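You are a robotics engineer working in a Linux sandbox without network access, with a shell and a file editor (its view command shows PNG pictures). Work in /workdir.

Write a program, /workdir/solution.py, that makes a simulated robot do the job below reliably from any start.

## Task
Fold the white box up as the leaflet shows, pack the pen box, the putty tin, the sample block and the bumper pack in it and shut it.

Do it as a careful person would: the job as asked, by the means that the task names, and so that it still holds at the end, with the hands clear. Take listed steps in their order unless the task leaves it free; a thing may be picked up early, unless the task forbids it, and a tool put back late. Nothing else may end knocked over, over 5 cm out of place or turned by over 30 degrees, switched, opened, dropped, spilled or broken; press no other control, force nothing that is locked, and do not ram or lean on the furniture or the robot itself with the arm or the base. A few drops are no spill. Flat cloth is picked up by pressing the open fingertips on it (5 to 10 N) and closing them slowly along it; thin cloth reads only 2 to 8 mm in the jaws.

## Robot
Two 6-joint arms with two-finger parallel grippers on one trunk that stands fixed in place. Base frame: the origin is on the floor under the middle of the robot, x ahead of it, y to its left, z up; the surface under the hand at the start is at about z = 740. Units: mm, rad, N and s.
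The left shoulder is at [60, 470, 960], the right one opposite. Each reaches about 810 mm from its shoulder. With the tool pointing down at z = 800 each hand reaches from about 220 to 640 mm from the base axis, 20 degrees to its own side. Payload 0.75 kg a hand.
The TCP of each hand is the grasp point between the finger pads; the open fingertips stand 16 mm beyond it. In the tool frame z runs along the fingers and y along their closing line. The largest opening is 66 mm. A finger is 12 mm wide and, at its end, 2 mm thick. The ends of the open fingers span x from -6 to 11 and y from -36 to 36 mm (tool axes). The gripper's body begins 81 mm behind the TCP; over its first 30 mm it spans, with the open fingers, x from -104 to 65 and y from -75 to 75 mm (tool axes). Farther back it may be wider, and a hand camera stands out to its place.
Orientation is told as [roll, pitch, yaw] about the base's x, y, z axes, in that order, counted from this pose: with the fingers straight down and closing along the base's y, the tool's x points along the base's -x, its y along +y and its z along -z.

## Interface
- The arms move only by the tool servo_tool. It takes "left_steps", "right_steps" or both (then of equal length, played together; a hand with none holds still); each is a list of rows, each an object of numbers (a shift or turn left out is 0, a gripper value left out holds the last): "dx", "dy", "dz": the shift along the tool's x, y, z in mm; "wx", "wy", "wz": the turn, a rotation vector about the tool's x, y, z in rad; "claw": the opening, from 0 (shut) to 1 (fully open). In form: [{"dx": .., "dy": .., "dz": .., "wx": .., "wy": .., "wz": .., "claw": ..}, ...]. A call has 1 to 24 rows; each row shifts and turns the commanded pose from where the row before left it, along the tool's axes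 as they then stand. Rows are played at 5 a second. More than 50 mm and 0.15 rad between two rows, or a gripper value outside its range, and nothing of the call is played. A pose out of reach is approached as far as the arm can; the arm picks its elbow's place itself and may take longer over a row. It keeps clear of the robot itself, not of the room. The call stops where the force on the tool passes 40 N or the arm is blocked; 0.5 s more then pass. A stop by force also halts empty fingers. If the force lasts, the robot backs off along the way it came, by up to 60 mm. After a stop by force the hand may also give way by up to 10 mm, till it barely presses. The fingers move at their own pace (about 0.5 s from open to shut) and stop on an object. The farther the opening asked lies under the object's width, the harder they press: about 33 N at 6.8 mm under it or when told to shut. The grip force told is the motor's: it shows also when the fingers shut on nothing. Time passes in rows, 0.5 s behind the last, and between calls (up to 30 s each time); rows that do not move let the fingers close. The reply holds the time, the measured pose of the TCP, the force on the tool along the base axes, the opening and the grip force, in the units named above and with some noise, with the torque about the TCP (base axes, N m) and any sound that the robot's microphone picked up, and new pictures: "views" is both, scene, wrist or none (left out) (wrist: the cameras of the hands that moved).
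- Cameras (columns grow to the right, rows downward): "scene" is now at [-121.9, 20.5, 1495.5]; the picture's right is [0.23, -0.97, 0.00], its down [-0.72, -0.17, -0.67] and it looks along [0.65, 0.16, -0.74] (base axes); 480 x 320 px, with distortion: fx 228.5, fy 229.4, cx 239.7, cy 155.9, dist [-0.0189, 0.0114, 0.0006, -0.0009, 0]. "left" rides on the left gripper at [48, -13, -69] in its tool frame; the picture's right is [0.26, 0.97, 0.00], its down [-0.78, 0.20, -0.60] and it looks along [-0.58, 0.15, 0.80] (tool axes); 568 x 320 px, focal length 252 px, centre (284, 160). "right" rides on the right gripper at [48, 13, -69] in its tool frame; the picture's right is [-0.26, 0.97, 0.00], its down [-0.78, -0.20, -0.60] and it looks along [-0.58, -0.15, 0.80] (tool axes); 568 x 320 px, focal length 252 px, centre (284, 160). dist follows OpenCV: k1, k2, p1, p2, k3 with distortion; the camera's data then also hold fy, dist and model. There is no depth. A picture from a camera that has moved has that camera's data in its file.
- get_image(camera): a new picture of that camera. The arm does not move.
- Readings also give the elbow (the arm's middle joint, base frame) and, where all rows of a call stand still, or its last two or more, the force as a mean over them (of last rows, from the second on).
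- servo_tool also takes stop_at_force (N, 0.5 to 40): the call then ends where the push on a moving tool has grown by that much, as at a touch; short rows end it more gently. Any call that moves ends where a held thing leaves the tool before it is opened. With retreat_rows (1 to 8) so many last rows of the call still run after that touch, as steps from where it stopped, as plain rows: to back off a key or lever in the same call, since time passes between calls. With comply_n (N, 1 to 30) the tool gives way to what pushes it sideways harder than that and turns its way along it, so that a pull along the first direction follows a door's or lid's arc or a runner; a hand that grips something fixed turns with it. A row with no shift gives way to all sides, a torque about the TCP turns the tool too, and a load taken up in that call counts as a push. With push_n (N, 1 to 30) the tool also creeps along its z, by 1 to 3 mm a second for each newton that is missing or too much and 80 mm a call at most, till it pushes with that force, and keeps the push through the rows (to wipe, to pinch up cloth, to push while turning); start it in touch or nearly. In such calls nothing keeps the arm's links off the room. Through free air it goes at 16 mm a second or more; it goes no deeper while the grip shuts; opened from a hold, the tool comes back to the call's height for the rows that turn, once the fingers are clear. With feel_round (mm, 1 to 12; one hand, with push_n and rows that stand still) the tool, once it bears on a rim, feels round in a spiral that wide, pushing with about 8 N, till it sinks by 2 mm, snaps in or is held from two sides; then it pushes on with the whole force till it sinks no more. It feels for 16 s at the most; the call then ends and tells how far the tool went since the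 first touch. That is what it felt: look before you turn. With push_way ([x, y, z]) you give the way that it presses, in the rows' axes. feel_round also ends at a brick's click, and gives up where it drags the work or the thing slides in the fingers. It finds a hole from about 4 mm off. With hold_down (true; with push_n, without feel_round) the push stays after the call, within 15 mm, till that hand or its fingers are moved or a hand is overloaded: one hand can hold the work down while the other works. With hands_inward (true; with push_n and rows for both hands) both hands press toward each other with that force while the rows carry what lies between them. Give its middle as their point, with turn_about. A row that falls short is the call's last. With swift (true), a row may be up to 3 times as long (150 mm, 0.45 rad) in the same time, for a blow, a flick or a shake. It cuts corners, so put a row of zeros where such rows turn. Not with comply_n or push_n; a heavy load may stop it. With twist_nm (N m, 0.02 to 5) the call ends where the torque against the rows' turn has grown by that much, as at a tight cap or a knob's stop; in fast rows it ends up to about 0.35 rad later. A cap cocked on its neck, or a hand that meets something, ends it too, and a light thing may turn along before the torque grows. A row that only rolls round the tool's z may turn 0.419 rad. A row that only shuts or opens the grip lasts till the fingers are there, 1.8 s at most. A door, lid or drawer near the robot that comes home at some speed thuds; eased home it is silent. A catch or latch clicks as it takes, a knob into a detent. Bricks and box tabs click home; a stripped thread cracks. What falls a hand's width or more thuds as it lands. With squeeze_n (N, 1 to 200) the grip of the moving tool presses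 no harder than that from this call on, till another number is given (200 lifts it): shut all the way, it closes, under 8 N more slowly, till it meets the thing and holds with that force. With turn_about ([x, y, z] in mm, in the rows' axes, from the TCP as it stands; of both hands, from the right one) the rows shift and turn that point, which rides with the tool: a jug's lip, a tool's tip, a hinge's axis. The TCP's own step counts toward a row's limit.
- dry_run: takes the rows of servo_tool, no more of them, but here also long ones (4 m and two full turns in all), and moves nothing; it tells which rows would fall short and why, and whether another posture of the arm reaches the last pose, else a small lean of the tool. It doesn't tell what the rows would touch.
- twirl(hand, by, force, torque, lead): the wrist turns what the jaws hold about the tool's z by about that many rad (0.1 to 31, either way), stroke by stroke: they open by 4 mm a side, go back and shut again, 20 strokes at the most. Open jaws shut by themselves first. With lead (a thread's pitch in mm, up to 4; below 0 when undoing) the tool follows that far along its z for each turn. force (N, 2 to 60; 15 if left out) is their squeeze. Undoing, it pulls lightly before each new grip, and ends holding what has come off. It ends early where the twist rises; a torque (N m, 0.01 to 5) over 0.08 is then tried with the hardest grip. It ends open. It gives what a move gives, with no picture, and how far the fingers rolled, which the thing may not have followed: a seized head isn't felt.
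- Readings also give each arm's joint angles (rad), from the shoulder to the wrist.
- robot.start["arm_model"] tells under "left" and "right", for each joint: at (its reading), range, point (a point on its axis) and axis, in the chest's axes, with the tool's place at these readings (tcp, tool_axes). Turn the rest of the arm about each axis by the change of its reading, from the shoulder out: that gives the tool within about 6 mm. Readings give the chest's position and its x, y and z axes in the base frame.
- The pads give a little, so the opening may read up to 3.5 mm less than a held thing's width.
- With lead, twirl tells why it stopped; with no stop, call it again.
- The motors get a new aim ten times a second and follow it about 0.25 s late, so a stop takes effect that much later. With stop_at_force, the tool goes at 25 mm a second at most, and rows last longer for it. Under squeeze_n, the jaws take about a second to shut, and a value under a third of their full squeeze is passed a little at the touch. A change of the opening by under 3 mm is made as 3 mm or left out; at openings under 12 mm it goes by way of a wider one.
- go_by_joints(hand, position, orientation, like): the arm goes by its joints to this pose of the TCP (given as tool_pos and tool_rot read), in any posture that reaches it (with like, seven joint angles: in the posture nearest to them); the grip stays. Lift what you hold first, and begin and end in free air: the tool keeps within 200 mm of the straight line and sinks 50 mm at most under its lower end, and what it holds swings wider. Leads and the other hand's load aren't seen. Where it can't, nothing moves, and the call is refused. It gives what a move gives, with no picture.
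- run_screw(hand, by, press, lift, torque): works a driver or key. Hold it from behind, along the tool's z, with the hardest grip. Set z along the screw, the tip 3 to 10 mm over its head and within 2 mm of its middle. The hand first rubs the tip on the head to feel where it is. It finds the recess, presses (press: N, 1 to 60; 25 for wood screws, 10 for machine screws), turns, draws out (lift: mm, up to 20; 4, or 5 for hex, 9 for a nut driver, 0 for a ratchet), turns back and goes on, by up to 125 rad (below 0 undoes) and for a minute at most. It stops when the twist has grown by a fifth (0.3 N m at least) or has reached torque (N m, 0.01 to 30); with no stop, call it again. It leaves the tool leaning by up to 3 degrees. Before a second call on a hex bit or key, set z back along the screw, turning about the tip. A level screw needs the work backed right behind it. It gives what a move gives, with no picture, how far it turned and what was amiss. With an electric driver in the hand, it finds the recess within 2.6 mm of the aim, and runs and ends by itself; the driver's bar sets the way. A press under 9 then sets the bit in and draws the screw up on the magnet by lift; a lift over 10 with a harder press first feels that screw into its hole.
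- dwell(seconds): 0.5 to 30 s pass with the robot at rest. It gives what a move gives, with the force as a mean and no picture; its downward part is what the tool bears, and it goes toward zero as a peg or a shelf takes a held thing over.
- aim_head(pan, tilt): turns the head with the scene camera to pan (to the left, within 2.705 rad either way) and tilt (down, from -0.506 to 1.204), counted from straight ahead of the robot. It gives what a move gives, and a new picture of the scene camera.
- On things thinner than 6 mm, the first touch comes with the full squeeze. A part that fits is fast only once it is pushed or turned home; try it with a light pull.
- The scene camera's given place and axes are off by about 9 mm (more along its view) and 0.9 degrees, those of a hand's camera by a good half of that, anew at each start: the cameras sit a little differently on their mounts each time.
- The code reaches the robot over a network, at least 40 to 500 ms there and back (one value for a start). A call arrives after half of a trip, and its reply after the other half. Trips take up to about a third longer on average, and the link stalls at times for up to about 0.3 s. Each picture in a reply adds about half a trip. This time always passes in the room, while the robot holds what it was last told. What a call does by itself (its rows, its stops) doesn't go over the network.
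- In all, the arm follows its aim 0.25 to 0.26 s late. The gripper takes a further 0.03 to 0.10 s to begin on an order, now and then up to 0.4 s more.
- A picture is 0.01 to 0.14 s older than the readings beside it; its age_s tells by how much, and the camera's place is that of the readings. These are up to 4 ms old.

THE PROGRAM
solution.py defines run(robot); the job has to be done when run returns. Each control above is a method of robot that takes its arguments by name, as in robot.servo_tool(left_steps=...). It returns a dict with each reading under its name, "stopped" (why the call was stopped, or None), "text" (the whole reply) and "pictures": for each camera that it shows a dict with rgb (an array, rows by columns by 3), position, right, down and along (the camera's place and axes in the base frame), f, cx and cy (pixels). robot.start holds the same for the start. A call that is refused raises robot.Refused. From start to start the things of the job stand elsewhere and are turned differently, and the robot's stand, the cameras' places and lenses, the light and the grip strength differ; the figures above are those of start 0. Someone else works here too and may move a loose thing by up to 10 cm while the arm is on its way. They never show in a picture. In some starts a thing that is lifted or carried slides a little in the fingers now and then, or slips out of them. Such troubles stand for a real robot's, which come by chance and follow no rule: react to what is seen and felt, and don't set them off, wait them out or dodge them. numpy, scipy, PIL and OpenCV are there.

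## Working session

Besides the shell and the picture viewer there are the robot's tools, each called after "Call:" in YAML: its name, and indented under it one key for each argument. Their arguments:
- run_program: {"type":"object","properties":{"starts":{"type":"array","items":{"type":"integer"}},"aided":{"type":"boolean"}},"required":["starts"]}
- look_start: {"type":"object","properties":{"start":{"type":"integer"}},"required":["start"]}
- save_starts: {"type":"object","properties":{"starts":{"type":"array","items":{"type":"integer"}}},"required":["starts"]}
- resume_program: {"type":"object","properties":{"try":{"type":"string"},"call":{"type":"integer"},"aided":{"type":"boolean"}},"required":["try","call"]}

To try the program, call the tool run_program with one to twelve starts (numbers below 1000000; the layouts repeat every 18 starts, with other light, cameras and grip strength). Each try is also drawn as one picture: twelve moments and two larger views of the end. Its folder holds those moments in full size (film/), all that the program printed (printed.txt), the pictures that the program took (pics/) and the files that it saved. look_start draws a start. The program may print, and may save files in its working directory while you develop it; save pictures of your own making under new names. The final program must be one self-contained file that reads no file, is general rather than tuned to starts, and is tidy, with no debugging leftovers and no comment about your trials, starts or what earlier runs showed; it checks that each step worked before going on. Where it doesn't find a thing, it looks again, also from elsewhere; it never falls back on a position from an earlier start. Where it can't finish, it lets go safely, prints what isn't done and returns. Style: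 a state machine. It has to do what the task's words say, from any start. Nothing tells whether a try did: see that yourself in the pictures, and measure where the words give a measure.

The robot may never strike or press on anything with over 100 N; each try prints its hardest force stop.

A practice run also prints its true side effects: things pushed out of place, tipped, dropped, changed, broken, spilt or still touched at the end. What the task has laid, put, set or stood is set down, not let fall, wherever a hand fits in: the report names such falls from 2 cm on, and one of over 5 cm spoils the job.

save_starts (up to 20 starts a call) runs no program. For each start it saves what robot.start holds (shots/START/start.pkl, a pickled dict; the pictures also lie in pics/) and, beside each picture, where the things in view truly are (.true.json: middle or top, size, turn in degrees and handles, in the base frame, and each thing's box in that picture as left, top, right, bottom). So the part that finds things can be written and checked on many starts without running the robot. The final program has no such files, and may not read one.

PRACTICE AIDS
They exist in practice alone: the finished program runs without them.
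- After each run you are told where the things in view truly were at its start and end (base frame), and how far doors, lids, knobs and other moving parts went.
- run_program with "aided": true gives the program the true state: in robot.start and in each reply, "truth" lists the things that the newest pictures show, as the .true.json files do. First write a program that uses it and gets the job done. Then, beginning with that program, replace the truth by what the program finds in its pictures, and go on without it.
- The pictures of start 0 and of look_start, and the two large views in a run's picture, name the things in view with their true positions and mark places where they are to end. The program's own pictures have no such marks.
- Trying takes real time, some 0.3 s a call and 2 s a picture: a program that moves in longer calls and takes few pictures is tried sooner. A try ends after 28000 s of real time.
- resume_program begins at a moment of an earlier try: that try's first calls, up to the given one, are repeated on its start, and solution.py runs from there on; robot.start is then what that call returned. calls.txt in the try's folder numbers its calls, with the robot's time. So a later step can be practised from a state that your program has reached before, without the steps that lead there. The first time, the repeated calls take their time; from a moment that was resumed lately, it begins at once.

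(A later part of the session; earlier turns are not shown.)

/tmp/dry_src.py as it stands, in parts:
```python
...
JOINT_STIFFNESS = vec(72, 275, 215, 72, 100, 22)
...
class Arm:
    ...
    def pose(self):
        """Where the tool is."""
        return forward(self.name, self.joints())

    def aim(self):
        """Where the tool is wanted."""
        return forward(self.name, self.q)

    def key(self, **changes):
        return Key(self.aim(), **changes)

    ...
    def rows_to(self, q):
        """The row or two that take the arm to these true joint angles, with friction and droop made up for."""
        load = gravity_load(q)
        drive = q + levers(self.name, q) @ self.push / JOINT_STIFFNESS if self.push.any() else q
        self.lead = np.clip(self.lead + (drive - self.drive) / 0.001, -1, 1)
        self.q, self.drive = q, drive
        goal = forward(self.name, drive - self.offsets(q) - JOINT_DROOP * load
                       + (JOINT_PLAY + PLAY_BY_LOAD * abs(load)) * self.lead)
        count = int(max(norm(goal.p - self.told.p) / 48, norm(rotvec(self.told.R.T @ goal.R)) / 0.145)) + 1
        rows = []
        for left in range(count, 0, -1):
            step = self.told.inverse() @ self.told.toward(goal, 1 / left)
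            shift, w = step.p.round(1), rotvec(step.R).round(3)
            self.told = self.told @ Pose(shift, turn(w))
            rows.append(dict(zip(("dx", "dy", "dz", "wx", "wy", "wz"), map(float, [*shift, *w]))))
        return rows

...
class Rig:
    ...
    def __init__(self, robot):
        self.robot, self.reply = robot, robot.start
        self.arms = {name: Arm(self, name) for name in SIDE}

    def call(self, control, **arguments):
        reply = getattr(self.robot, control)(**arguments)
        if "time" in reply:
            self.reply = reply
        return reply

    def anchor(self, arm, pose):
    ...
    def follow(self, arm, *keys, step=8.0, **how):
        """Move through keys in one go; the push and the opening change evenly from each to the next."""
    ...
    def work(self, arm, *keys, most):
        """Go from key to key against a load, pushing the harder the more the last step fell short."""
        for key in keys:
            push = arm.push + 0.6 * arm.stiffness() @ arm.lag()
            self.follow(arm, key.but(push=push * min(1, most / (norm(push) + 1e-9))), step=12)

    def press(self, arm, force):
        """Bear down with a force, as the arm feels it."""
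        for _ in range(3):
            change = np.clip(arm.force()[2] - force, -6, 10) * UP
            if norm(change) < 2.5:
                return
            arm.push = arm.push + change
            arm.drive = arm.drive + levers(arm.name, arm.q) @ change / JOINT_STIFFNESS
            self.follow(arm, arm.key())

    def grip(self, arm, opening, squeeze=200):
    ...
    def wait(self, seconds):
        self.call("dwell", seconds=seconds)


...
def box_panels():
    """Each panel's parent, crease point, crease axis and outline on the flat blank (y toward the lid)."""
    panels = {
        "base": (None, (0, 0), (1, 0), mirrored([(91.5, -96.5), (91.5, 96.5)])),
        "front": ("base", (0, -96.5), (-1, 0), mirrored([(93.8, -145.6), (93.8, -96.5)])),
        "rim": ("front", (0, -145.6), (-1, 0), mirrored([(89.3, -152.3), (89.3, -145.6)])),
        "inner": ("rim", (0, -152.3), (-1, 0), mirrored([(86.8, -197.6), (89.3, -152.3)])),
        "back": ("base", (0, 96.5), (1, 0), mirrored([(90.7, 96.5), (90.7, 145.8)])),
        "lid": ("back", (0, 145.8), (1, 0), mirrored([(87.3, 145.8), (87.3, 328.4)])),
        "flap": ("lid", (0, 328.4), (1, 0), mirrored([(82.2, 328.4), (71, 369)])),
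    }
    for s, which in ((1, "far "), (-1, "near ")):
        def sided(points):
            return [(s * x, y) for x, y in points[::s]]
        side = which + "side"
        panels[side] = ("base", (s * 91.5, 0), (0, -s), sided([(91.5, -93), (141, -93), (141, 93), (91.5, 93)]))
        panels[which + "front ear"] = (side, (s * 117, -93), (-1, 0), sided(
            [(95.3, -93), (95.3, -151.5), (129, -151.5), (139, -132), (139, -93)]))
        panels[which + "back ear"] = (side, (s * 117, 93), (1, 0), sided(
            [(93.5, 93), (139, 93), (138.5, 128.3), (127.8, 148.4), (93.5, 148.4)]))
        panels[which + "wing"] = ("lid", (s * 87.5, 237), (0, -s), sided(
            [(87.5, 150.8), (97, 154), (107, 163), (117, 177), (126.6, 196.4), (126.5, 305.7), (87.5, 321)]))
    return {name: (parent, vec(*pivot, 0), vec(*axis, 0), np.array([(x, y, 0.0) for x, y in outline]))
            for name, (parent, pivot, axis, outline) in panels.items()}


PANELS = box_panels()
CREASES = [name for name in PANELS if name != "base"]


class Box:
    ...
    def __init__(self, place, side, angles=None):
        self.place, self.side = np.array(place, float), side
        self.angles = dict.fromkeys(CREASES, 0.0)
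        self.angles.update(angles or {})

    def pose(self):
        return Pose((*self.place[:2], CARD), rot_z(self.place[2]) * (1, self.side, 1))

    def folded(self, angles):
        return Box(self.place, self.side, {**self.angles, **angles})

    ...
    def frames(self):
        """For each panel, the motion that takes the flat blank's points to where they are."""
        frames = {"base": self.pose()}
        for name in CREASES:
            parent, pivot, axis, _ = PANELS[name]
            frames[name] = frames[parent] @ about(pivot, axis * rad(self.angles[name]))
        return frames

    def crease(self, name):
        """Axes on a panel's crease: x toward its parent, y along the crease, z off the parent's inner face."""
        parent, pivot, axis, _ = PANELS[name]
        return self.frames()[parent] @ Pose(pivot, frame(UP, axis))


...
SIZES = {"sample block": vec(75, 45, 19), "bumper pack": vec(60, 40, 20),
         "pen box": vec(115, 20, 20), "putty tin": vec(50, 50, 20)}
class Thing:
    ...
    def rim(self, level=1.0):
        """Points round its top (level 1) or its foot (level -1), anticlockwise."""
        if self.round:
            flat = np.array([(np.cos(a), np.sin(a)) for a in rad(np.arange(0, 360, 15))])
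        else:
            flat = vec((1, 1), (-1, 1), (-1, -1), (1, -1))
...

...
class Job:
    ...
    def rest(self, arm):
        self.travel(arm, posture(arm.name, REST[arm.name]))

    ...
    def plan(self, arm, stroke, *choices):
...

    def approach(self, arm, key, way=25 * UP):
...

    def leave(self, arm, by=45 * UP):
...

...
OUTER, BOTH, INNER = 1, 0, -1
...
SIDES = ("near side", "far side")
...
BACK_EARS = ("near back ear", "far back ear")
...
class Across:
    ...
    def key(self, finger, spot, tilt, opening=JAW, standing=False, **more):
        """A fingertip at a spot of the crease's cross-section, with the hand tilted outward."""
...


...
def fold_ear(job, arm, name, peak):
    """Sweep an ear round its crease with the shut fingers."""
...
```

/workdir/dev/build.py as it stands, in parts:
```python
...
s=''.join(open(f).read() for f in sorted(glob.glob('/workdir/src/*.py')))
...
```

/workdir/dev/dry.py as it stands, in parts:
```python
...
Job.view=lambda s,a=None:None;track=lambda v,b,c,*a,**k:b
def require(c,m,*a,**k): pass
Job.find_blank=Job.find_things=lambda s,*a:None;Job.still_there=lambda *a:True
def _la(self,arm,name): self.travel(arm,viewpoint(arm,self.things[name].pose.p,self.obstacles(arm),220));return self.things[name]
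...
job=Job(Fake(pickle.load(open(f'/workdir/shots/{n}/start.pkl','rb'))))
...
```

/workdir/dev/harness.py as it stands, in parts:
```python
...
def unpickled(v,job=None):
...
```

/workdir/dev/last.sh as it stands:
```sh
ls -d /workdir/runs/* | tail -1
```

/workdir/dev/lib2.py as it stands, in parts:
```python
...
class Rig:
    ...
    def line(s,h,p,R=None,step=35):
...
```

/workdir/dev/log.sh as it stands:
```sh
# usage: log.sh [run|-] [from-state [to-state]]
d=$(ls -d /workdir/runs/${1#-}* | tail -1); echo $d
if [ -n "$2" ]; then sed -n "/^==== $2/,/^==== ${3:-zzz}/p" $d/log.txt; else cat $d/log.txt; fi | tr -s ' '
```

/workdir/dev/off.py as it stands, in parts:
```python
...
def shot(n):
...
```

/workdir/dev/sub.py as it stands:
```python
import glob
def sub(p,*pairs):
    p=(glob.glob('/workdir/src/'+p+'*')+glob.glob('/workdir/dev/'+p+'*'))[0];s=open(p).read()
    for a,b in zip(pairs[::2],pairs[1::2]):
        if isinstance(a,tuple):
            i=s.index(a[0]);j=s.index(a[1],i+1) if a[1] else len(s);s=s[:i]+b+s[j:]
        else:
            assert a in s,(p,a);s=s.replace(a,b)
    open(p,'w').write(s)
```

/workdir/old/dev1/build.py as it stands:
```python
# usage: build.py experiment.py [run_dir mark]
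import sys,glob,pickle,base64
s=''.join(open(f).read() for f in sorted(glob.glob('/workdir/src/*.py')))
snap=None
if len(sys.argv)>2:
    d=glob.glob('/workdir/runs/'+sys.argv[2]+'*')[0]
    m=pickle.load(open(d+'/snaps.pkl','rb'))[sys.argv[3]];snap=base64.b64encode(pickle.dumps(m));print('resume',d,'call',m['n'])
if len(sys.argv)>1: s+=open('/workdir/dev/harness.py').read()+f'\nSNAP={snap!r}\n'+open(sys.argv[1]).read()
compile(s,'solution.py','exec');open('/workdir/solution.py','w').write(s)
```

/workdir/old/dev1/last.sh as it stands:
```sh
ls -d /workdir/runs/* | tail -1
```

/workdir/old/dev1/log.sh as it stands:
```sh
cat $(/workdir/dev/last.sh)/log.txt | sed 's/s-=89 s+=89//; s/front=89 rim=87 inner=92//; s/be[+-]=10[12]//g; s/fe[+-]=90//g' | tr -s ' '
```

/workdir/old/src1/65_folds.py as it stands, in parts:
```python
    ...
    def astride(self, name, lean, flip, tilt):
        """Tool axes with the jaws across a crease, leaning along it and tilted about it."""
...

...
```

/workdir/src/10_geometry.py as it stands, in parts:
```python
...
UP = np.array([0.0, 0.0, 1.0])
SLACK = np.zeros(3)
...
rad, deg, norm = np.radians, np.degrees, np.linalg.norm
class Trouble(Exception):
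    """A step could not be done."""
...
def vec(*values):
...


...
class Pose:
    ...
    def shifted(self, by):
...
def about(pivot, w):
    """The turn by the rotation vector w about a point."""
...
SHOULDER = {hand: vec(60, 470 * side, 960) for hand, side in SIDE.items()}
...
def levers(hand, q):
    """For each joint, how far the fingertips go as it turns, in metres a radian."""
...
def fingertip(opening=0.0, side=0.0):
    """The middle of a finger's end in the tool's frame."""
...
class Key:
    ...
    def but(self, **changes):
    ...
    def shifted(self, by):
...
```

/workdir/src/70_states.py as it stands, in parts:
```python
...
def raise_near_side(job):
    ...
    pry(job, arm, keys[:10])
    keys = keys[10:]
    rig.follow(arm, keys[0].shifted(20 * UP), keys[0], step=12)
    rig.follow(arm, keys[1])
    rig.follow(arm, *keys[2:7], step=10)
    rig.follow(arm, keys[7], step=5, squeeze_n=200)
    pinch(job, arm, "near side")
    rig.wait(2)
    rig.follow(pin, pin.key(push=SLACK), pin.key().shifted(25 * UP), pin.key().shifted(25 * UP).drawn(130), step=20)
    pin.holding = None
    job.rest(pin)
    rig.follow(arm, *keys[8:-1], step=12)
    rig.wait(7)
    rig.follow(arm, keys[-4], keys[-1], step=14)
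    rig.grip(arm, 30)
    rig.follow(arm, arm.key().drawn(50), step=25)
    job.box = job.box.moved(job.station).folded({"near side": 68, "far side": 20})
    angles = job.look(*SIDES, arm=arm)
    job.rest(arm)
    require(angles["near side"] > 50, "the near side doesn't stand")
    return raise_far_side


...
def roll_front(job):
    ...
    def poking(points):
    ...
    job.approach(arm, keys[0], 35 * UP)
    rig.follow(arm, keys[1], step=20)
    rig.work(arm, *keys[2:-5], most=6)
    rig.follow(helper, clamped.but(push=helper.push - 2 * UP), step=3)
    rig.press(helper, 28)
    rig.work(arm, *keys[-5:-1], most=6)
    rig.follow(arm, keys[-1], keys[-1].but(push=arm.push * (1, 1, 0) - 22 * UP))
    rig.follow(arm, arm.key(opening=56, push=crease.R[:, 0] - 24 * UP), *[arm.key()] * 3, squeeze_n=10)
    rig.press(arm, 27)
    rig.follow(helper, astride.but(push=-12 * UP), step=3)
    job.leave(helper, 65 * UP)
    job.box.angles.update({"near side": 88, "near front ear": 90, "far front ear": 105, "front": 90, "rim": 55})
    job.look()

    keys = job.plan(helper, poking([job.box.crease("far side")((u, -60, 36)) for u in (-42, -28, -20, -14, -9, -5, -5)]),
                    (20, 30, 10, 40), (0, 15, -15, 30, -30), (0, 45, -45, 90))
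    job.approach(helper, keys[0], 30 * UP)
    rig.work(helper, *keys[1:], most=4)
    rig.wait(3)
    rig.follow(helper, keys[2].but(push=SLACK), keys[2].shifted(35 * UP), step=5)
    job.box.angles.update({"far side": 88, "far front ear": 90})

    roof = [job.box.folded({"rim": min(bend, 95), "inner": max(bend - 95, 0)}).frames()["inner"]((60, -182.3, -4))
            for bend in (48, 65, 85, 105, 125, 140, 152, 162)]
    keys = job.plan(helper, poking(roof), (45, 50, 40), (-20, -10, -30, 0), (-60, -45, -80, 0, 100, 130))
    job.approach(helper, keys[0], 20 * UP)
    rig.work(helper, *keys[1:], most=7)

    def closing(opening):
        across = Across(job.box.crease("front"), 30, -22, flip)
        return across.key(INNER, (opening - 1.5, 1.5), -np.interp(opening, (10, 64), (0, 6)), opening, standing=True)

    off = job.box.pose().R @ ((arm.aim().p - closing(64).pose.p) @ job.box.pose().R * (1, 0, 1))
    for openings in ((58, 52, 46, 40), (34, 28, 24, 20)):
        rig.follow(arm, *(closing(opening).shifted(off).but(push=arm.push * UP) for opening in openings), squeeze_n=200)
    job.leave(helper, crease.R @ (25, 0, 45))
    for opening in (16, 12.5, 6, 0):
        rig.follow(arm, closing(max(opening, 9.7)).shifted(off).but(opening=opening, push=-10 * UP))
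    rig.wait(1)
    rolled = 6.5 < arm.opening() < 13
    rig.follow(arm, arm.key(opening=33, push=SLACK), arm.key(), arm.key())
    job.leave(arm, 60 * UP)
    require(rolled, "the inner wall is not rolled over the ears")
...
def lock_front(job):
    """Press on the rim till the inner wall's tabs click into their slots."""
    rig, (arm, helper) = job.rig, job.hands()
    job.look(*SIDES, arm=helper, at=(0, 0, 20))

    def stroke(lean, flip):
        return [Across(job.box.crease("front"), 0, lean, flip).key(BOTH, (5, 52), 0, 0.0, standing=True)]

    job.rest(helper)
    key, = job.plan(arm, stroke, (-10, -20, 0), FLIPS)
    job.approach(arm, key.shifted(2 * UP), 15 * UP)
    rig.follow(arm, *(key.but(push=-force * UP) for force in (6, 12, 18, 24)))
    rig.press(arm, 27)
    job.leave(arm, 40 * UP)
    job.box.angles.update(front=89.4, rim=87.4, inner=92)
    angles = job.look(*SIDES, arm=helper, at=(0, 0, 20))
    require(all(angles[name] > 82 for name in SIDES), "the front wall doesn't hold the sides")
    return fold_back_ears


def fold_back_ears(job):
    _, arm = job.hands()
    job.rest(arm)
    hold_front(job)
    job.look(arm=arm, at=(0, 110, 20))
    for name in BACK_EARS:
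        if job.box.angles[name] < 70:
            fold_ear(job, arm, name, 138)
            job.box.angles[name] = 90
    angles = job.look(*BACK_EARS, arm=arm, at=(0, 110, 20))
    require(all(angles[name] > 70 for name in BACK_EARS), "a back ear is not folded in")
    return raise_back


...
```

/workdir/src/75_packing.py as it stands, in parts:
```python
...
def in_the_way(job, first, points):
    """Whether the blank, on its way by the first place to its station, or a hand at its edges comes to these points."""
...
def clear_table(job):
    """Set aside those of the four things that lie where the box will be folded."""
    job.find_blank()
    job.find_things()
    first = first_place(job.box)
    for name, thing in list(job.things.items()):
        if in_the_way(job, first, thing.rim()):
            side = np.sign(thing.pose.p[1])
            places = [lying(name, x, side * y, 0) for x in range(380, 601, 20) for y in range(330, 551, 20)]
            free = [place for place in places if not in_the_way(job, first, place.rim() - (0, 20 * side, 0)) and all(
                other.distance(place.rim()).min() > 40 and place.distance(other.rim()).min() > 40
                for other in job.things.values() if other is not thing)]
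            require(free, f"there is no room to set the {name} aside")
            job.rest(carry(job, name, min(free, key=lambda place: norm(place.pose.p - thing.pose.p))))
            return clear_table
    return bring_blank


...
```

```bash
cd /workdir
cd dev; python3 - <<'E'
from sub import sub
sub('20_','''        self.lead = np.clip(self.lead + (drive - self.drive) / 0.001, -1, 1)
''','''        free = vec(1, 0, 0, 1, 1, 1) if self.push[2] < -15 else 1    # bearing down hard, a change would overload
        self.lead = np.clip(self.lead + free * (drive - self.drive) / 0.001, -1, 1)
''','''            arm.push = arm.push + change
            arm.drive = arm.drive + levers(arm.name, arm.q) @ change / JOINT_STIFFNESS
            self.follow(arm, arm.key())
''','''            self.follow(arm, arm.key(push=arm.push + change))

    def settle(self, arm):
        """In free air, make up for what the fingertips are off sideways."""
        wanted = arm.aim()(fingertip())
        for _ in range(3):
            off = (wanted - arm.pose()(fingertip())) * (1, 1, 0)
            if norm(off) < 1.0:
                return
            self.follow(arm, arm.key().shifted(0.8 * off))
''','''        self.robot, self.reply = robot, robot.start
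''','''        self.robot, self.reply, self.clicks = robot, robot.start, 0
''','''            self.reply = reply
''','''            self.reply = reply
        self.clicks += sum(line.count("click") for line in reply["text"].splitlines() if "heard" in line)
''')
sub('30_','"base": (None, (0, 0), (1, 0), m','"base": (None, (91.5, 0), (0, 1), m','dict.fromkeys(CREASES, 0.0)','dict.fromkeys(PANELS, 0.0)',
'''        frames = {"base": self.pose()}
        for name in CREASES:
            parent, pivot, axis, _ = PANELS[name]
            frames[name] = frames[parent] @ about(pivot, axis * rad(self.angles[name]))
''','''        frames = {}
        for name, (parent, pivot, axis, _) in PANELS.items():
            frames[name] = (frames[parent] if parent else self.pose()) @ about(pivot, axis * rad(self.angles[name]))
''','CREASES = [name for name in PANELS if name != "base"]\n','')
sub('70_',('    rig.follow(pin, pin.key(push=SLACK)','    job.rest(pin)'),'    job.box.angles.update({"base": 44, "far side": 44})\n',
'folded({"near side": 68,','folded({"base": 0, "near side": 68,',
('    keys = job.plan(helper, poking([job.box.crease("far side")','    roof = ['),'''    for name, along in ("far side", -60), ("near side", 60):
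        keys = job.plan(helper, poking([job.box.crease(name)((u, along, 36)) for u in (-42, -28, -20, -14, -9, -5, -5)]),
                        (20, 30, 10, 40), (0, 15, -15, 30, -30), (0, 45, -45, 90))
        job.approach(helper, keys[0], 30 * UP)
        rig.work(helper, *keys[1:], most=4)
        rig.wait(3)
        rig.follow(helper, keys[2].but(push=SLACK), keys[2].shifted(35 * UP), step=5)
        job.box.angles.update({name: 88, "far front ear": 90})

''','.but(push=arm.push * UP) for opening','.but(push=-18 * UP) for opening',
'(5, 52)','(6.5, 52)',
('    job.approach(arm, key.shifted(2 * UP), 15 * UP)','    rig.press(arm, 27)\n    job.leave(arm, 40'),'''    job.approach(arm, key.shifted(4 * UP), 15 * UP)
    rig.settle(arm)
    rig.follow(arm, *(arm.key(push=-force * UP).shifted(-4 * UP) for force in (6, 12, 18, 24)))
''','    require(all(angles[name] > 82 for name in SIDES), "the front wall doesn\'t hold the sides")','''    require(rig.clicks, "the tabs haven't clicked home")
    require(all(angles[name] > 82 for name in SIDES), "the front wall doesn't hold the sides")''',
'''        if job.box.angles[name] < 70:
            fold_ear(job, arm, name, 138)
            job.box.angles[name] = 90''','''        if job.box.angles[name] < 86:
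            fold_ear(job, arm, name, 162)
            job.box.angles[name] = 94''','angles[name] > 70 for name in BACK_EARS','angles[name] > 86 for name in BACK_EARS')
sub('dry','def require(c,m,*a,**k): pass','def require(c,m,*a,**k):\n    if not c and "room" in m: raise Trouble(m)')
E
cd ..; python3 dev/build.py -r 094_start3 roll_front -a; python3 dev/dry.py 0 420 -15 2>&1 | tail -1;  for i in 1 10; do python3 dev/dry.py $i 420 -15 2>&1 | grep -v '^  File\|^    [a-z ~]*[a-z~^]' | tail -12; done
```

```text
resume /workdir/runs/094_start3 call 186
done [941.8000000000021, 405] 7.699151992797852
   r roll_front.poking.<lambda> (50, -30, -45) 0.34
   l hold.stroke (45, 30) 0.51
   r fold_ear.stroke ((20, 15),) 0.87
   r twist.stroke (-1, 25) 0.88
(0, 20, 0, 1, 0)
  far
  far
(0, 20, 0, 1, 180)
  far
  far
Traceback (most recent call last):
Trouble: the right hand has no room
   l fold_ear.stroke ((20, 15),) 0.87
   l twist.stroke (-1, 25) 0.88
(0, 20, 0, 1, 0)
  far
  far
(0, 20, 0, 1, 180)
  far
     [422.  45. 766.] [  45.   76.   18.   14.  100. -135.] False table 57 box 12(10) rest 97(16)
  far
  far
Traceback (most recent call last):
Trouble: the left hand has no room
```

Call:
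resume_program:
  try: "094_start3"
  call: 186
  aided: true

```text
start 3: the program ran to its end; ended at 407 s after 0 calls; force stops 0; side effects: kit box is still touched; picture: runs/095_start3/film.png
truly, at the start (base frame, mm): white box middle [463.0, -21.0, 741.0], turned 3.0 degrees; pen box middle [423.0, 545.0, 750.0], turned 126.0 degrees; white box inside top [463.0, -20.0, 743.0], turned 3.0 degrees; putty tin middle [298.0, 387.0, 750.0], turned 30.0 degrees; sample block middle [692.0, -318.0, 749.0], turned 151.0 degrees; bumper pack middle [443.0, -331.0, 750.0], turned -142.0 degrees; white box left front ear middle [354.0, -150.0, 741.0], turned to -0.0 degrees (shut 90.0, open 0.0); white box left side middle [347.0, -28.0, 741.0], turned to 0.0 degrees (shut 90.0, open 0.0); white box front wall middle [470.0, -142.0, 741.0], turned to -0.0 degrees (shut 90.0, open 0.0); white box wall top middle [471.0, -170.0, 741.0], turned to -0.0 degrees (shut 90.0, open 0.0); white box inner wall middle [473.0, -198.0, 741.0], turned to 0.0 degrees (shut 90.0, open 0.0); white box left lid wing middle [343.0, 213.0, 741.0], turned to 0.0 degrees (shut 90.0, open 0.0); white box left back ear middle [340.0, 93.0, 741.0], turned to 0.0 degrees (shut 90.0, open 0.0); white box lid middle [449.0, 216.0, 741.0], turned to 0.0 degrees (shut 90.0, open 0.0); white box back wall middle [456.0, 100.0, 741.0], turned to -0.0 degrees (shut 90.0, open 0.0); white box right front ear middle [586.0, -137.0, 741.0], turned to -0.0 degrees (shut 90.0, open 0.0)
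truly, at the end (base frame, mm): white box middle [424.0, -16.0, 741.0], turned 0.0 degrees; pen box middle [423.0, 545.0, 750.0], turned 126.0 degrees; white box inside top [424.0, -15.0, 743.0], turned 0.0 degrees; putty tin middle [298.0, 387.0, 750.0], turned 30.0 degrees; sample block middle [692.0, -318.0, 749.0], turned 151.0 degrees; bumper pack middle [385.0, -352.0, 750.0], turned 180.0 degrees; white box back wall middle [424.0, 105.0, 741.0], turned to 0.0 degrees (shut 90.0, open 0.0); white box left back ear middle [323.0, 104.0, 764.0], turned to -0.1 degrees (shut 90.0, open 0.0); white box left side middle [323.0, -17.0, 764.0], turned to 67.0 degrees (shut 90.0, open 0.0); white box right back ear middle [527.0, 105.0, 763.0], turned to 0.2 degrees (shut 90.0, open 0.0); white box right side middle [527.0, -16.0, 763.0], turned to 62.6 degrees (shut 90.0, open 0.0); white box inner wall middle [425.0, -164.0, 786.0], turned to 1.4 degrees (shut 90.0, open 0.0); white box lid middle [424.0, 221.0, 742.0], turned to -0.0 degrees (shut 90.0, open 0.0); white box left front ear middle [350.0, -117.0, 775.0], turned to 75.5 degrees (shut 90.0, open 0.0); white box front wall middle [425.0, -137.0, 749.0], turned to 16.6 degrees (shut 90.0, open 0.0); white box right front ear middle [503.0, -120.0, 776.0], turned to 68.7 degrees (shut 90.0, open 0.0)
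truly, parts that move: white box left front ear turns from 90 (shut) to 0 (open) degrees: -0 at the start, -0.3 to 130 on the way, 75.5 at the end; white box left side turns from 90 (shut) to 0 (open) degrees: 0 at the start, 0 to 122 on the way, 67 at the end; white box front wall turns from 90 (shut) to 0 (open) degrees: -0 at the start, -0 to 37 on the way, 16.6 at the end; white box wall top turns from 90 (shut) to 0 (open) degrees: -0 at the start, -0.1 to 113.1 on the way, 64.3 at the end; white box inner wall turns from 90 (shut) to 0 (open) degrees: 0 at the start, 0 to 6.9 on the way, 1.4 at the end; white box left lid wing turns from 90 (shut) to 0 (open) degrees: 0 at the start, 0 to 0.1 on the way, 0.1 at the end; white box left back ear turns from 90 (shut) to 0 (open) degrees: 0 at the start, -0.1 to 0 on the way, -0.1 at the end; white box lid turns from 90 (shut) to 0 (open) degrees: 0 at the start, 0 to 1.6 on the way, -0 at the end
```

```bash
cd /workdir; bash dev/log.sh - | grep '^====\|^!!!!' | cut -c1-250
```

```text
!!!! *o)),2));return o
```

```bash
cd /workdir/dev; python3 - <<'E'
from sub import sub
sub('harness',"o.__dict__.update(unpickled(v[2],job));return o","o.__dict__.update(unpickled(v[2],job));getattr(o,'angles',{}).setdefault('base',0);return o")
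sub('75_','job.box.pose()((x, y, 0))[:2]','job.box.pose()((x, y * job.box.side, 0))[:2]')
E
cd ..; python3 dev/build.py -r 094_start3 roll_front -a; cat > /tmp/t.py <<'E'
exec(open('/workdir/dev/off.py').read())
for n in range(18):
    r,t=shot(n);print(n,*['%s(%d,%d,%d|%d)'%(k[:3],*t[k]['centre'][:2],t[k]['yaw'],np.hypot(t[k]['centre'][0]-60,abs(t[k]['centre'][1])-470)) for k in SIZES if k in t])
E
python3 /tmp/t.py
```

```text
resume /workdir/runs/094_start3 call 186
0 sam(360,-306,68|341) bum(532,-278,167|509) pen(486,497,9|426) put(321,490,25|261)
1 sam(397,-369,94|351) bum(302,-355,57|267) pen(524,368,130|475) put(338,470,-164|278)
2 sam(372,-375,166|326) bum(532,-437,135|473) pen(647,262,110|622) put(333,274,-8|336)
3 sam(692,-318,151|650) bum(443,-331,-142|407) pen(423,545,126|370) put(298,387,30|252)
4 sam(463,-379,149|413) bum(350,-279,130|347) pen(472,529,-97|416) put(318,403,50|266)
5 sam(629,-355,134|580) bum(492,-410,-17|436) pen(385,372,-86|339) put(459,350,170|416)
6 sam(498,-498,-15|438) bum(593,-427,138|534) pen(421,336,-68|385) put(565,374,-80|514)
7 sam(383,-263,127|383) bum(561,-231,-160|555) pen(373,570,-3|328) put(581,472,105|521)
8 sam(476,-541,115|422) bum(444,-418,6|387) pen(407,398,-27|354) put(562,312,101|526)
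9 sam(448,-364,-102|402) bum(300,-299,-162|294) pen(560,328,63|519) put(245,461,-171|185)
10 sam(414,-346,-85|375) bum(577,-469,-149|517) pen(684,188,162|684) put(561,341,-129|517)
11 sam(507,-399,-165|452) bum(349,-353,42|311) pen(580,274,-33|555) put(577,374,126|525)
12 sam(306,-234,-4|340) bum(337,-336,129|307) pen(430,476,39|370) put(442,291,21|421)
13 sam(514,-333,109|474) bum(314,-377,151|270) pen(464,468,90|404) put(306,292,-92|303)
14 sam(516,-341,-173|473) bum(354,-279,-123|350) pen(544,324,145|505) put(687,378,-138|633)
15 sam(635,-281,114|605) bum(411,-378,14|362) pen(289,351,-174|258) put(436,466,-109|376)
16 sam(384,-389,162|333) bum(279,-236,111|320) pen(522,295,-153|494) put(367,456,-143|307)
17 sam(528,-301,167|497) bum(398,-324,-65|368) pen(369,474,-138|309) put(271,317,105|260)
```

Call:
resume_program:
  try: "094_start3"
  call: 186
  aided: true

```text
start 3: the program ran to its end; ended at 452 s after 29 calls; force stops 1, the hardest at 52 N; side effects: kit box front is still touched; kit box left side is still touched; kit box inner is still touched; picture: runs/096_start3/film.png
truly, at the start (base frame, mm): white box middle [463.0, -21.0, 741.0], turned 3.0 degrees; pen box middle [423.0, 545.0, 750.0], turned 126.0 degrees; white box inside top [463.0, -20.0, 743.0], turned 3.0 degrees; putty tin middle [298.0, 387.0, 750.0], turned 30.0 degrees; sample block middle [692.0, -318.0, 749.0], turned 151.0 degrees; bumper pack middle [443.0, -331.0, 750.0], turned -142.0 degrees; white box left front ear middle [354.0, -150.0, 741.0], turned to -0.0 degrees (shut 90.0, open 0.0); white box left side middle [347.0, -28.0, 741.0], turned to 0.0 degrees (shut 90.0, open 0.0); white box front wall middle [470.0, -142.0, 741.0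], turned to -0.0 degrees (shut 90.0, open 0.0); white box wall top middle [471.0, -170.0, 741.0], turned to -0.0 degrees (shut 90.0, open 0.0); white box inner wall middle [473.0, -198.0, 741.0], turned to 0.0 degrees (shut 90.0, open 0.0); white box left lid wing middle [343.0, 213.0, 741.0], turned to 0.0 degrees (shut 90.0, open 0.0); white box left back ear middle [340.0, 93.0, 741.0], turned to 0.0 degrees (shut 90.0, open 0.0); white box lid middle [449.0, 216.0, 741.0], turned to 0.0 degrees (shut 90.0, open 0.0); white box back wall middle [456.0, 100.0, 741.0], turned to -0.0 degrees (shut 90.0, open 0.0); white box right front ear middle [586.0, -137.0, 741.0], turned to -0.0 degrees (shut 90.0, open 0.0)
truly, at the end (base frame, mm): white box middle [422.0, -8.0, 741.0], turned 1.0 degrees; pen box middle [423.0, 545.0, 750.0], turned 126.0 degrees; putty tin middle [298.0, 387.0, 750.0], turned 30.0 degrees; sample block middle [692.0, -318.0, 749.0], turned 151.0 degrees; bumper pack middle [385.0, -352.0, 750.0], turned 180.0 degrees; white box front wall middle [424.0, -107.0, 766.0], turned to 85.4 degrees (shut 90.0, open 0.0); white box left front ear middle [359.0, -103.0, 769.0], turned to 88.9 degrees (shut 90.0, open 0.0); white box wall top middle [424.0, -106.0, 793.0], turned to 56.1 degrees (shut 90.0, open 0.0); white box inner wall middle [423.0, -84.0, 810.0], turned to 0.3 degrees (shut 90.0, open 0.0); white box left back ear middle [327.0, 112.0, 766.0], turned to -0.1 degrees (shut 90.0, open 0.0); white box left side middle [329.0, -9.0, 766.0], turned to 84.2 degrees (shut 90.0, open 0.0); white box back wall middle [421.0, 113.0, 741.0], turned to 0.0 degrees (shut 90.0, open 0.0); white box right front ear middle [501.0, -93.0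, 776.0], turned to 104.4 degrees (shut 90.0, open 0.0); white box right side middle [525.0, -7.0, 764.0], turned to 63.6 degrees (shut 90.0, open 0.0); white box left lid wing middle [313.0, 231.0, 742.0], turned to 0.1 degrees (shut 90.0, open 0.0); white box lid middle [420.0, 229.0, 742.0], turned to 0.0 degrees (shut 90.0, open 0.0)
truly, parts that move: white box left front ear turns from 90 (shut) to 0 (open) degrees: -0 at the start, -0 to 92.2 on the way, 88.9 at the end; white box left side turns from 90 (shut) to 0 (open) degrees: 0 at the start, 0 to 91.9 on the way, 84.2 at the end; white box front wall turns from 90 (shut) to 0 (open) degrees: -0 at the start, -0 to 87.9 on the way, 85.4 at the end; white box wall top turns from 90 (shut) to 0 (open) degrees: -0 at the start, -0 to 64.3 on the way, 56.1 at the end; white box inner wall turns from 90 (shut) to 0 (open) degrees: 0 at the start, 0 to 1.4 on the way, 0.3 at the end; white box left lid wing turns from 90 (shut) to 0 (open) degrees: 0 at the start, 0 to 0.1 on the way, 0.1 at the end; white box left back ear turns from 90 (shut) to 0 (open) degrees: 0 at the start, -0.1 to 0 on the way, -0.1 at the end; white box lid turns from 90 (shut) to 0 (open) degrees: 0 at the start, 0 to 0 on the way, 0 at the end
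```

```bash
cd /workdir; bash dev/log.sh - | grep '^====\|^!!!!' | cut -c1-250
```

```text
!!!! roll_front 212 Stopped('stopped in row 3 (left hand): the force on the tool passed its limit at 52 N (the readings are from after the stop); the commanded pose is now the measured one') ['roll_front:1421', 'follow:374', 'play:359'] ns=84 fs=64 n
```

```bash
cd /workdir; bash dev/log.sh - | cut -c1-140 | sed -n 6,31p | grep -v 'R[0-9]* .*g0 $'; grep -n "^212\|^ *212\|^26 " runs/096_start3/calls.txt | cut -c1-900; head -c 600 runs/096_start3/calls.txt
```

```text
 190 L8 -98,55,9 e0,-1,0 F-2,3,3 o66 g0 
 191 L3 -99,55,8 e0,-1,-1 P0,0,-22 F3,-3,22 o66 g0 
 192 L1 -98,55,8 e0,0,-1 P0,0,-28 F2,-5,27 o66 g0 
 193 get_image [l F2,-5,27] 
 best r roll_front.raising (-1,) 0.44
 200 R1 -29,-109,27 e1,-1,-2 P2,2,-2 F-1,-1,-2 o66 g0 [l F2,-2,25] front=19
 201 R2 -29,-104,39 e1,-3,-2 P1,1,0 F0,0,-4 o66 g0 front=33
 202 R5 -29,-95,41 e1,-5,-1 P1,2,1 F-4,-7,0 o66 g0 front=46
 203 L7 -84,61,6 e-5,5,-1 P0,0,-30 F-6,5,33 o26 g1 [r F-2,-6,-0] ns=91 nfe=88 front=43 B=(421,-10,y1,t0)
 204 L1 -84,62,5 e-5,6,-1 P0,0,-25 F-5,6,28 o26 g0 
 205 R4 -29,-85,41 e1,-5,-1 P1,3,1 F-4,-8,1 o66 g0 [l F-6,6,28] ffe=71 front=53
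 206 R4 -27,-74,41 e3,-1,2 P2,5,-1 F-4,-8,3 o66 g0 ns=92 nfe=89 ffe=85 front=68 rim=63
 207 R3 -26,-69,40 e4,-1,3 P2,5,-1 F-2,-8,2 o66 g0 ffe=92 front=74 rim=62
 208 R2 -27,-67,36 e3,-1,1 P1,5,-2 F-1,-8,3 o66 g0 ffe=97 front=78 rim=61
 209 R6 -31,-64,5 e-1,1,0 P1,5,-22 F1,-5,23 o66 g0 ffe=99 front=81 rim=58 inner=0
 210 R5 -31,-62,4 e-1,4,-1 P0,1,-24 F5,5,21 o59 g6 fs=64 nfe=90 ffe=108 front=88 rim=56
 211 R1 -31,-62,4 e-1,4,-1 P0,1,-30 F4,2,25 o59 g6 
 212 L7 -88,60,8 e11,4,-2 P0,0,-12 F-2,0,4 o38 g0 STOP stopped in row 3 (left hand): the force on the tool passed its limit at 52 N (the rea
!!!! roll_front 212 Stopped('stopped in row 3 (left hand): the force on the tool passed its limit at 52 N (the readings are from after the s
 213 get_image ns=85 nfe=91 B=(422,-10,y1,t0)
 214 get_image nfe=90 ffe=108 front=87
 215 get_image nfe=89 ffe=106 front=86 B=(422,-9,y1,t0)
26:26 57.4 s get_image
212:212 450.6 s servo_tool
1 1.9 s go_by_joints
2 4.1 s go_by_joints
3 5.5 s aim_head
4 6.0 s get_image
5 6.8 s get_image
6 10.9 s servo_tool
7 11.3 s get_image
8 14.9 s servo_tool
9 15.3 s get_image
10 18.9 s servo_tool
11 19.2 s get_image
12 23.9 s servo_tool
13 24.2 s get_image
14 29.6 s servo_tool
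15 29.9 s get_image
16 33.5 s servo_tool
17 33.9 s get_image
18 37.3 s servo_tool
19 37.6 s get_image
20 42.5 s servo_tool
21 42.9 s get_image
22 48.1 s servo_tool
23 52.0 s servo_tool
24 52.4 s get_image
25 57.0 s servo_tool
26 57.4 s get_image
27 60.8 s servo_tool
28 61.1 s get_image
29 65.6 s servo_tool
30 65.9 s get_im
```

```bash
cd /workdir
cd dev; python3 - <<'E'
from sub import sub
sub('70_','    rig.follow(helper, astride.but(push=-12 * UP), step=3)','    rig.follow(helper, helper.key(push=-4 * UP), astride.shifted(2 * UP).but(push=SLACK), step=3)')
sub('75_','if in_the_way(job, first, thing.rim()):','if in_the_way(job, first, thing.rim()) or min(norm(thing.pose.p - p) for p in SHOULDER.values()) > 635:',
'lie where the box will be folded."""','lie where the box will be folded, or so far off that they are hard to reach."""')
E
cd ..; python3 dev/build.py -a; for i in 1 10 3 14 2 15; do python3 dev/dry.py $i 420 -15 2>&1 | grep 'plan_carry\|done\|Trouble' | tr '\n' ' '; echo; done
```

```text
done [951.4000000000024, 411] 5.736059904098511 
    take, put = plan_carry(job, arm, thing, goal)   File "/tmp/dry_src.py", line 1638, in plan_carry     if not c and "room" in m: raise Trouble(m) Trouble: the left hand has no room 
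done [964.400000000002, 416] 6.1444549560546875 
done [996.2000000000024, 433] 6.001765251159668 
done [973.8000000000021, 419] 6.265106439590454 
done [963.800000000002, 417] 6.6165244579315186 
```

Call:
run_program:
  starts: [3,19,12,10]
  aided: true

```text
start 3: the program ran to its end; ended at 1215 s after 593 calls; force stops 0; side effects: none; picture: runs/097_start3/film.png
truly, at the start (base frame, mm): white box middle [463.0, -21.0, 741.0], turned 3.0 degrees; pen box middle [423.0, 545.0, 750.0], turned 126.0 degrees; white box inside top [463.0, -20.0, 743.0], turned 3.0 degrees; putty tin middle [298.0, 387.0, 750.0], turned 30.0 degrees; sample block middle [692.0, -318.0, 749.0], turned 151.0 degrees; bumper pack middle [443.0, -331.0, 750.0], turned -142.0 degrees; white box left front ear middle [354.0, -150.0, 741.0], turned to -0.0 degrees (shut 90.0, open 0.0); white box left side middle [347.0, -28.0, 741.0], turned to 0.0 degrees (shut 90.0, open 0.0); white box front wall middle [470.0, -142.0, 741.0], turned to -0.0 degrees (shut 90.0, open 0.0); white box wall top middle [471.0, -170.0, 741.0], turned to -0.0 degrees (shut 90.0, open 0.0); white box inner wall middle [473.0, -198.0, 741.0], turned to 0.0 degrees (shut 90.0, open 0.0); white box left lid wing middle [343.0, 213.0, 741.0], turned to 0.0 degrees (shut 90.0, open 0.0); white box left back ear middle [340.0, 93.0, 741.0], turned to 0.0 degrees (shut 90.0, open 0.0); white box lid middle [449.0, 216.0, 741.0], turned to 0.0 degrees (shut 90.0, open 0.0); white box back wall middle [456.0, 100.0, 741.0], turned to -0.0 degrees (shut 90.0, open 0.0); white box right front ear middle [586.0, -137.0, 741.0], turned to -0.0 degrees (shut 90.0, open 0.0)
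truly, at the end (base frame, mm): white box middle [421.0, -30.0, 741.0], turned 1.0 degrees; pen box middle [419.0, 32.0, 753.0], turned 0.0 degrees; white box inside top [421.0, -29.0, 743.0], turned 1.0 degrees; putty tin middle [420.0, -10.0, 753.0], turned 31.0 degrees; sample block middle [388.0, -68.0, 752.0], turned -180.0 degrees; bumper pack middle [467.0, -69.0, 753.0], turned -179.0 degrees; white box lid flap middle [419.0, 72.0, 981.0], turned to -5.2 degrees (shut 90.0, open 0.0); white box wall top middle [422.0, -124.0, 791.0], turned to 90.2 degrees (shut 90.0, open 0.0); white box lid middle [419.0, 85.0, 870.0], turned to 47.5 degrees (shut 90.0, open 0.0); white box left lid wing middle [332.0, 64.0, 871.0], turned to 87.3 degrees (shut 90.0, open 0.0); white box inner wall middle [422.0, -120.0, 766.0], turned to 88.9 degrees (shut 90.0, open 0.0)
truly, parts that move: white box left front ear turns from 90 (shut) to 0 (open) degrees: -0 at the start, -0.3 to 123.9 on the way, 89.6 at the end; white box left side turns from 90 (shut) to 0 (open) degrees: 0 at the start, 0 to 121.7 on the way, 89.2 at the end; white box front wall turns from 90 (shut) to 0 (open) degrees: -0 at the start, -0 to 90.4 on the way, 89.4 at the end; white box wall top turns from 90 (shut) to 0 (open) degrees: -0 at the start, -0.1 to 107.3 on the way, 90.2 at the end; white box inner wall turns from 90 (shut) to 0 (open) degrees: 0 at the start, 0 to 107.8 on the way, 88.9 at the end; white box left lid wing turns from 90 (shut) to 0 (open) degrees: 0 at the start, 0 to 148.5 on the way, 87.3 at the end; white box left back ear turns from 90 (shut) to 0 (open) degrees: 0 at the start, -0.3 to 172 on the way, 94.5 at the end; white box lid turns from 90 (shut) to 0 (open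) degrees: 0 at the start, -0.1 to 86.7 on the way, 47.5 at the end

start 19: the program ran to its end; ended at 760 s after 406 calls; force stops 0; side effects: kit box is still touched; picture: runs/097_start19/film.png
truly, at the start (base frame, mm): white box middle [420.0, 46.0, 741.0], turned -162.0 degrees; pen box middle [524.0, 368.0, 750.0], turned 130.0 degrees; white box inside top [421.0, 45.0, 743.0], turned -162.0 degrees; putty tin middle [338.0, 470.0, 750.0], turned -164.0 degrees; sample block middle [397.0, -369.0, 749.0], turned 94.0 degrees; bumper pack middle [302.0, -355.0, 750.0], turned 57.0 degrees; white box front wall middle [384.0, 162.0, 741.0], turned to -0.0 degrees (shut 90.0, open 0.0); white box wall top middle [375.0, 188.0, 741.0], turned to -0.0 degrees (shut 90.0, open 0.0); white box inner wall middle [367.0, 215.0, 741.0], turned to 0.0 degrees (shut 90.0, open 0.0); white box right front ear middle [273.0, 128.0, 741.0], turned to -0.0 degrees (shut 90.0, open 0.0); white box left front ear middle [494.0, 198.0, 741.0], turned to -0.0 degrees (shut 90.0, open 0.0); white box right side middle [309.0, 11.0, 741.0], turned to 0.0 degrees (shut 90.0, open 0.0); white box left side middle [531.0, 81.0, 741.0], turned to 0.0 degrees (shut 90.0, open 0.0); white box right back ear middle [346.0, -104.0, 741.0], turned to 0.0 degrees (shut 90.0, open 0.0); white box back wall middle [457.0, -69.0, 741.0], turned to -0.0 degrees (shut 90.0, open 0.0); white box right lid wing middle [391.0, -215.0, 741.0], turned to 0.0 degrees (shut 90.0, open 0.0)
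truly, at the end (base frame, mm): white box middle [408.0, 9.0, 741.0], turned 176.0 degrees; pen box middle [524.0, 368.0, 750.0], turned 130.0 degrees; white box inside top [408.0, 8.0, 743.0], turned 176.0 degrees; putty tin middle [338.0, 470.0, 750.0], turned -164.0 degrees; sample block middle [403.0, -488.0, 749.0], turned 180.0 degrees; bumper pack middle [528.0, -425.0, 750.0], turned -1.0 degrees; white box inner wall middle [414.0, 99.0, 767.0], turned to 97.0 degrees (shut 90.0, open 0.0); white box front wall middle [414.0, 106.0, 766.0], turned to 89.5 degrees (shut 90.0, open 0.0); white box wall top middle [414.0, 103.0, 791.0], turned to 82.1 degrees (shut 90.0, open 0.0); white box left side middle [500.0, 3.0, 766.0], turned to 88.8 degrees (shut 90.0, open 0.0); white box right side middle [316.0, 15.0, 766.0], turned to 88.8 degrees (shut 90.0, open 0.0); white box left back ear middle [467.0, -82.0, 767.0], turned to 101.4 degrees (shut 90.0, open 0.0); white box right back ear middle [338.0, -77.0, 767.0], turned to 94.8 degrees (shut 90.0, open 0.0); white box back wall middle [400.0, -112.0, 742.0], turned to 1.0 degrees (shut 90.0, open 0.0); white box left lid wing middle [489.0, -236.0, 764.0], turned to 61.0 degrees (shut 90.0, open 0.0); white box lid middle [393.0, -227.0, 747.0], turned to 2.0 degrees (shut 90.0, open 0.0)
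truly, parts that move: white box front wall turns from 90 (shut) to 0 (open) degrees: -0 at the start, -0 to 90.5 on the way, 89.5 at the end; white box wall top turns from 90 (shut) to 0 (open) degrees: -0 at the start, -0 to 104.6 on the way, 82.1 at the end; white box inner wall turns from 90 (shut) to 0 (open) degrees: 0 at the start, 0 to 108.9 on the way, 97 at the end; white box right front ear turns from 90 (shut) to 0 (open) degrees: -0 at the start, -0.3 to 117.7 on the way, 89.6 at the end; white box left front ear turns from 90 (shut) to 0 (open) degrees: -0 at the start, -0 to 119.8 on the way, 89.6 at the end; white box right side turns from 90 (shut) to 0 (open) degrees: 0 at the start, 0 to 121.3 on the way, 88.8 at the end; white box left side turns from 90 (shut) to 0 (open) degrees: 0 at the start, 0 to 113.2 on the way, 88.8 at the end; white box right back ear turns from 90 (shut) to 0 (open) degrees: 0 at the start, -0.4 to 161.8 on the way, 94.8 at the end

start 12: the program ran to its end; ended at 1210 s after 614 calls; force stops 0; side effects: none; picture: runs/097_start12/film.png
truly, at the start (base frame, mm): white box middle [281.0, 20.0, 741.0], turned 15.0 degrees; pen box middle [430.0, 476.0, 750.0], turned 39.0 degrees; white box inside top [281.0, 22.0, 743.0], turned 15.0 degrees; putty tin middle [442.0, 291.0, 750.0], turned 21.0 degrees; sample block middle [306.0, -234.0, 749.0], turned -4.0 degrees; bumper pack middle [337.0, -336.0, 750.0], turned 129.0 degrees; white box front wall middle [312.0, -97.0, 741.0], turned to -0.0 degrees (shut 90.0, open 0.0); white box wall top middle [319.0, -124.0, 741.0], turned to -0.0 degrees (shut 90.0, open 0.0); white box inner wall middle [327.0, -150.0, 741.0], turned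 to 0.0 degrees (shut 90.0, open 0.0); white box right front ear middle [425.0, -69.0, 741.0], turned to -0.0 degrees (shut 90.0, open 0.0); white box right side middle [394.0, 50.0, 741.0], turned to 0.0 degrees (shut 90.0, open 0.0); white box right back ear middle [363.0, 167.0, 741.0], turned to 0.0 degrees (shut 90.0, open 0.0); white box back wall middle [250.0, 137.0, 741.0], turned to -0.0 degrees (shut 90.0, open 0.0); white box right lid wing middle [323.0, 280.0, 741.0], turned to 0.0 degrees (shut 90.0, open 0.0); white box lid middle [221.0, 250.0, 741.0], turned to -0.0 degrees (shut 90.0, open 0.0); white box lid flap middle [192.0, 357.0, 741.0], turned to 0.0 degrees (shut 90.0, open 0.0)
truly, at the end (base frame, mm): white box middle [408.0, -30.0, 741.0], turned -3.0 degrees; pen box middle [411.0, 32.0, 753.0], turned -2.0 degrees; white box inside top [408.0, -28.0, 743.0], turned -3.0 degrees; putty tin middle [409.0, -10.0, 753.0], turned -93.0 degrees; sample block middle [376.0, -69.0, 752.0], turned -3.0 degrees; bumper pack middle [445.0, -69.0, 753.0], turned 178.0 degrees; white box lid flap middle [413.0, 77.0, 980.0], turned to 0.4 degrees (shut 90.0, open 0.0); white box left lid wing middle [326.0, 74.0, 870.0], turned to 89.1 degrees (shut 90.0, open 0.0); white box lid middle [414.0, 89.0, 869.0], turned to 48.0 degrees (shut 90.0, open 0.0); white box wall top middle [403.0, -123.0, 791.0], turned to 87.5 degrees (shut 90.0, open 0.0); white box inner wall middle [403.0, -120.0, 767.0], turned to 91.6 degrees (shut 90.0, open 0.0)
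truly, parts that move: white box front wall turns from 90 (shut) to 0 (open) degrees: -0 at the start, -0 to 90.5 on the way, 89.4 at the end; white box wall top turns from 90 (shut) to 0 (open) degrees: -0 at the start, -0.1 to 104.5 on the way, 87.5 at the end; white box inner wall turns from 90 (shut) to 0 (open) degrees: 0 at the start, 0 to 108.5 on the way, 91.6 at the end; white box right front ear turns from 90 (shut) to 0 (open) degrees: -0 at the start, -0 to 118.4 on the way, 89.6 at the end; white box right side turns from 90 (shut) to 0 (open) degrees: 0 at the start, 0 to 112.6 on the way, 89 at the end; white box right back ear turns from 90 (shut) to 0 (open) degrees: 0 at the start, 0 to 172 on the way, 90.3 at the end; white box back wall turns from 90 (shut) to 0 (open) degrees: -0 at the start, -2.1 to 91 on the way, 86.9 at the end; white box right lid wing turns from 90 (shut) to 0 (open) degrees: 0 at the start, 0 to 161.3 on the way, 94.8 at the end

start 10: the program ran to its end; ended at 107 s after 53 calls; force stops 0; side effects: none; picture: runs/097_start10/film.png
truly, at the start (base frame, mm): white box middle [485.0, -51.0, 741.0], turned 17.0 degrees; pen box middle [684.0, 188.0, 750.0], turned 162.0 degrees; white box inside top [484.0, -50.0, 743.0], turned 17.0 degrees; putty tin middle [561.0, 341.0, 750.0], turned -129.0 degrees; sample block middle [414.0, -346.0, 749.0], turned -85.0 degrees; bumper pack middle [577.0, -469.0, 750.0], turned -149.0 degrees; white box left lid wing middle [313.0, 148.0, 741.0], turned to 0.0 degrees (shut 90.0, open 0.0); white box left back ear middle [339.0, 31.0, 741.0], turned to 0.0 degrees (shut 90.0, open 0.0); white box lid middle [416.0, 176.0, 741.0], turned to 0.0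 degrees (shut 90.0, open 0.0); white box back wall middle [449.0, 65.0, 741.0], turned to -0.0 degrees (shut 90.0, open 0.0); white box lid flap middle [384.0, 283.0, 741.0], turned to 0.0 degrees (shut 90.0, open 0.0); white box left front ear middle [409.0, -202.0, 741.0], turned to -0.0 degrees (shut 90.0, open 0.0); white box left side middle [373.0, -85.0, 741.0], turned to 0.0 degrees (shut 90.0, open 0.0); white box right lid wing middle [517.0, 210.0, 741.0], turned to 0.0 degrees (shut 90.0, open 0.0); white box inner wall middle [536.0, -220.0, 741.0], turned to 0.0 degrees (shut 90.0, open 0.0); white box wall top middle [528.0, -194.0, 741.0], turned to -0.0 degrees (shut 90.0, open 0.0)
truly, at the end (base frame, mm): white box middle [485.0, -51.0, 741.0], turned 17.0 degrees; pen box middle [684.0, 188.0, 750.0], turned 162.0 degrees; white box inside top [484.0, -50.0, 743.0], turned 17.0 degrees; putty tin middle [561.0, 341.0, 750.0], turned -129.0 degrees; sample block middle [414.0, -346.0, 749.0], turned -85.0 degrees; bumper pack middle [577.0, -469.0, 750.0], turned -149.0 degrees; white box right lid wing middle [517.0, 210.0, 741.0], turned to 0.0 degrees (shut 90.0, open 0.0); white box right back ear middle [561.0, 98.0, 741.0], turned to 0.0 degrees (shut 90.0, open 0.0); white box lid middle [416.0, 176.0, 741.0], turned to 0.0 degrees (shut 90.0, open 0.0); white box back wall middle [449.0, 65.0, 741.0], turned to -0.0 degrees (shut 90.0, open 0.0); white box right side middle [596.0, -18.0, 741.0], turned to 0.0 degrees (shut 90.0, open 0.0); white box lid flap middle [384.0, 283.0, 741.0], turned to 0.0 degrees (shut 90.0, open 0.0); white box left lid wing middle [313.0, 148.0, 741.0], turned to 0.0 degrees (shut 90.0, open 0.0); white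 box left back ear middle [339.0, 31.0, 741.0], turned to 0.0 degrees (shut 90.0, open 0.0); white box right front ear middle [631.0, -135.0, 741.0], turned to -0.0 degrees (shut 90.0, open 0.0); white box left side middle [373.0, -85.0, 741.0], turned to 0.0 degrees (shut 90.0, open 0.0)
truly, parts that move: white box left lid wing turns from 90 (shut) to 0 (open) degrees: 0 at the start, 0 to 0 on the way, 0 at the end; white box left back ear turns from 90 (shut) to 0 (open) degrees: 0 at the start, 0 to 0 on the way, 0 at the end; white box lid turns from 90 (shut) to 0 (open) degrees: 0 at the start, 0 to 0 on the way, 0 at the end; white box back wall turns from 90 (shut) to 0 (open) degrees: -0 at the start, -0 to -0 on the way, -0 at the end; white box lid flap turns from 90 (shut) to 0 (open) degrees: 0 at the start, 0 to 0 on the way, 0 at the end; white box left front ear turns from 90 (shut) to 0 (open) degrees: -0 at the start, -0 to -0 on the way, -0 at the end; white box left side turns from 90 (shut) to 0 (open) degrees: 0 at the start, 0 to 0 on the way, 0 at the end; white box right lid wing turns from 90 (shut) to 0 (open) degrees: 0 at the start, 0 to 0 on the way, 0 at the end
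```

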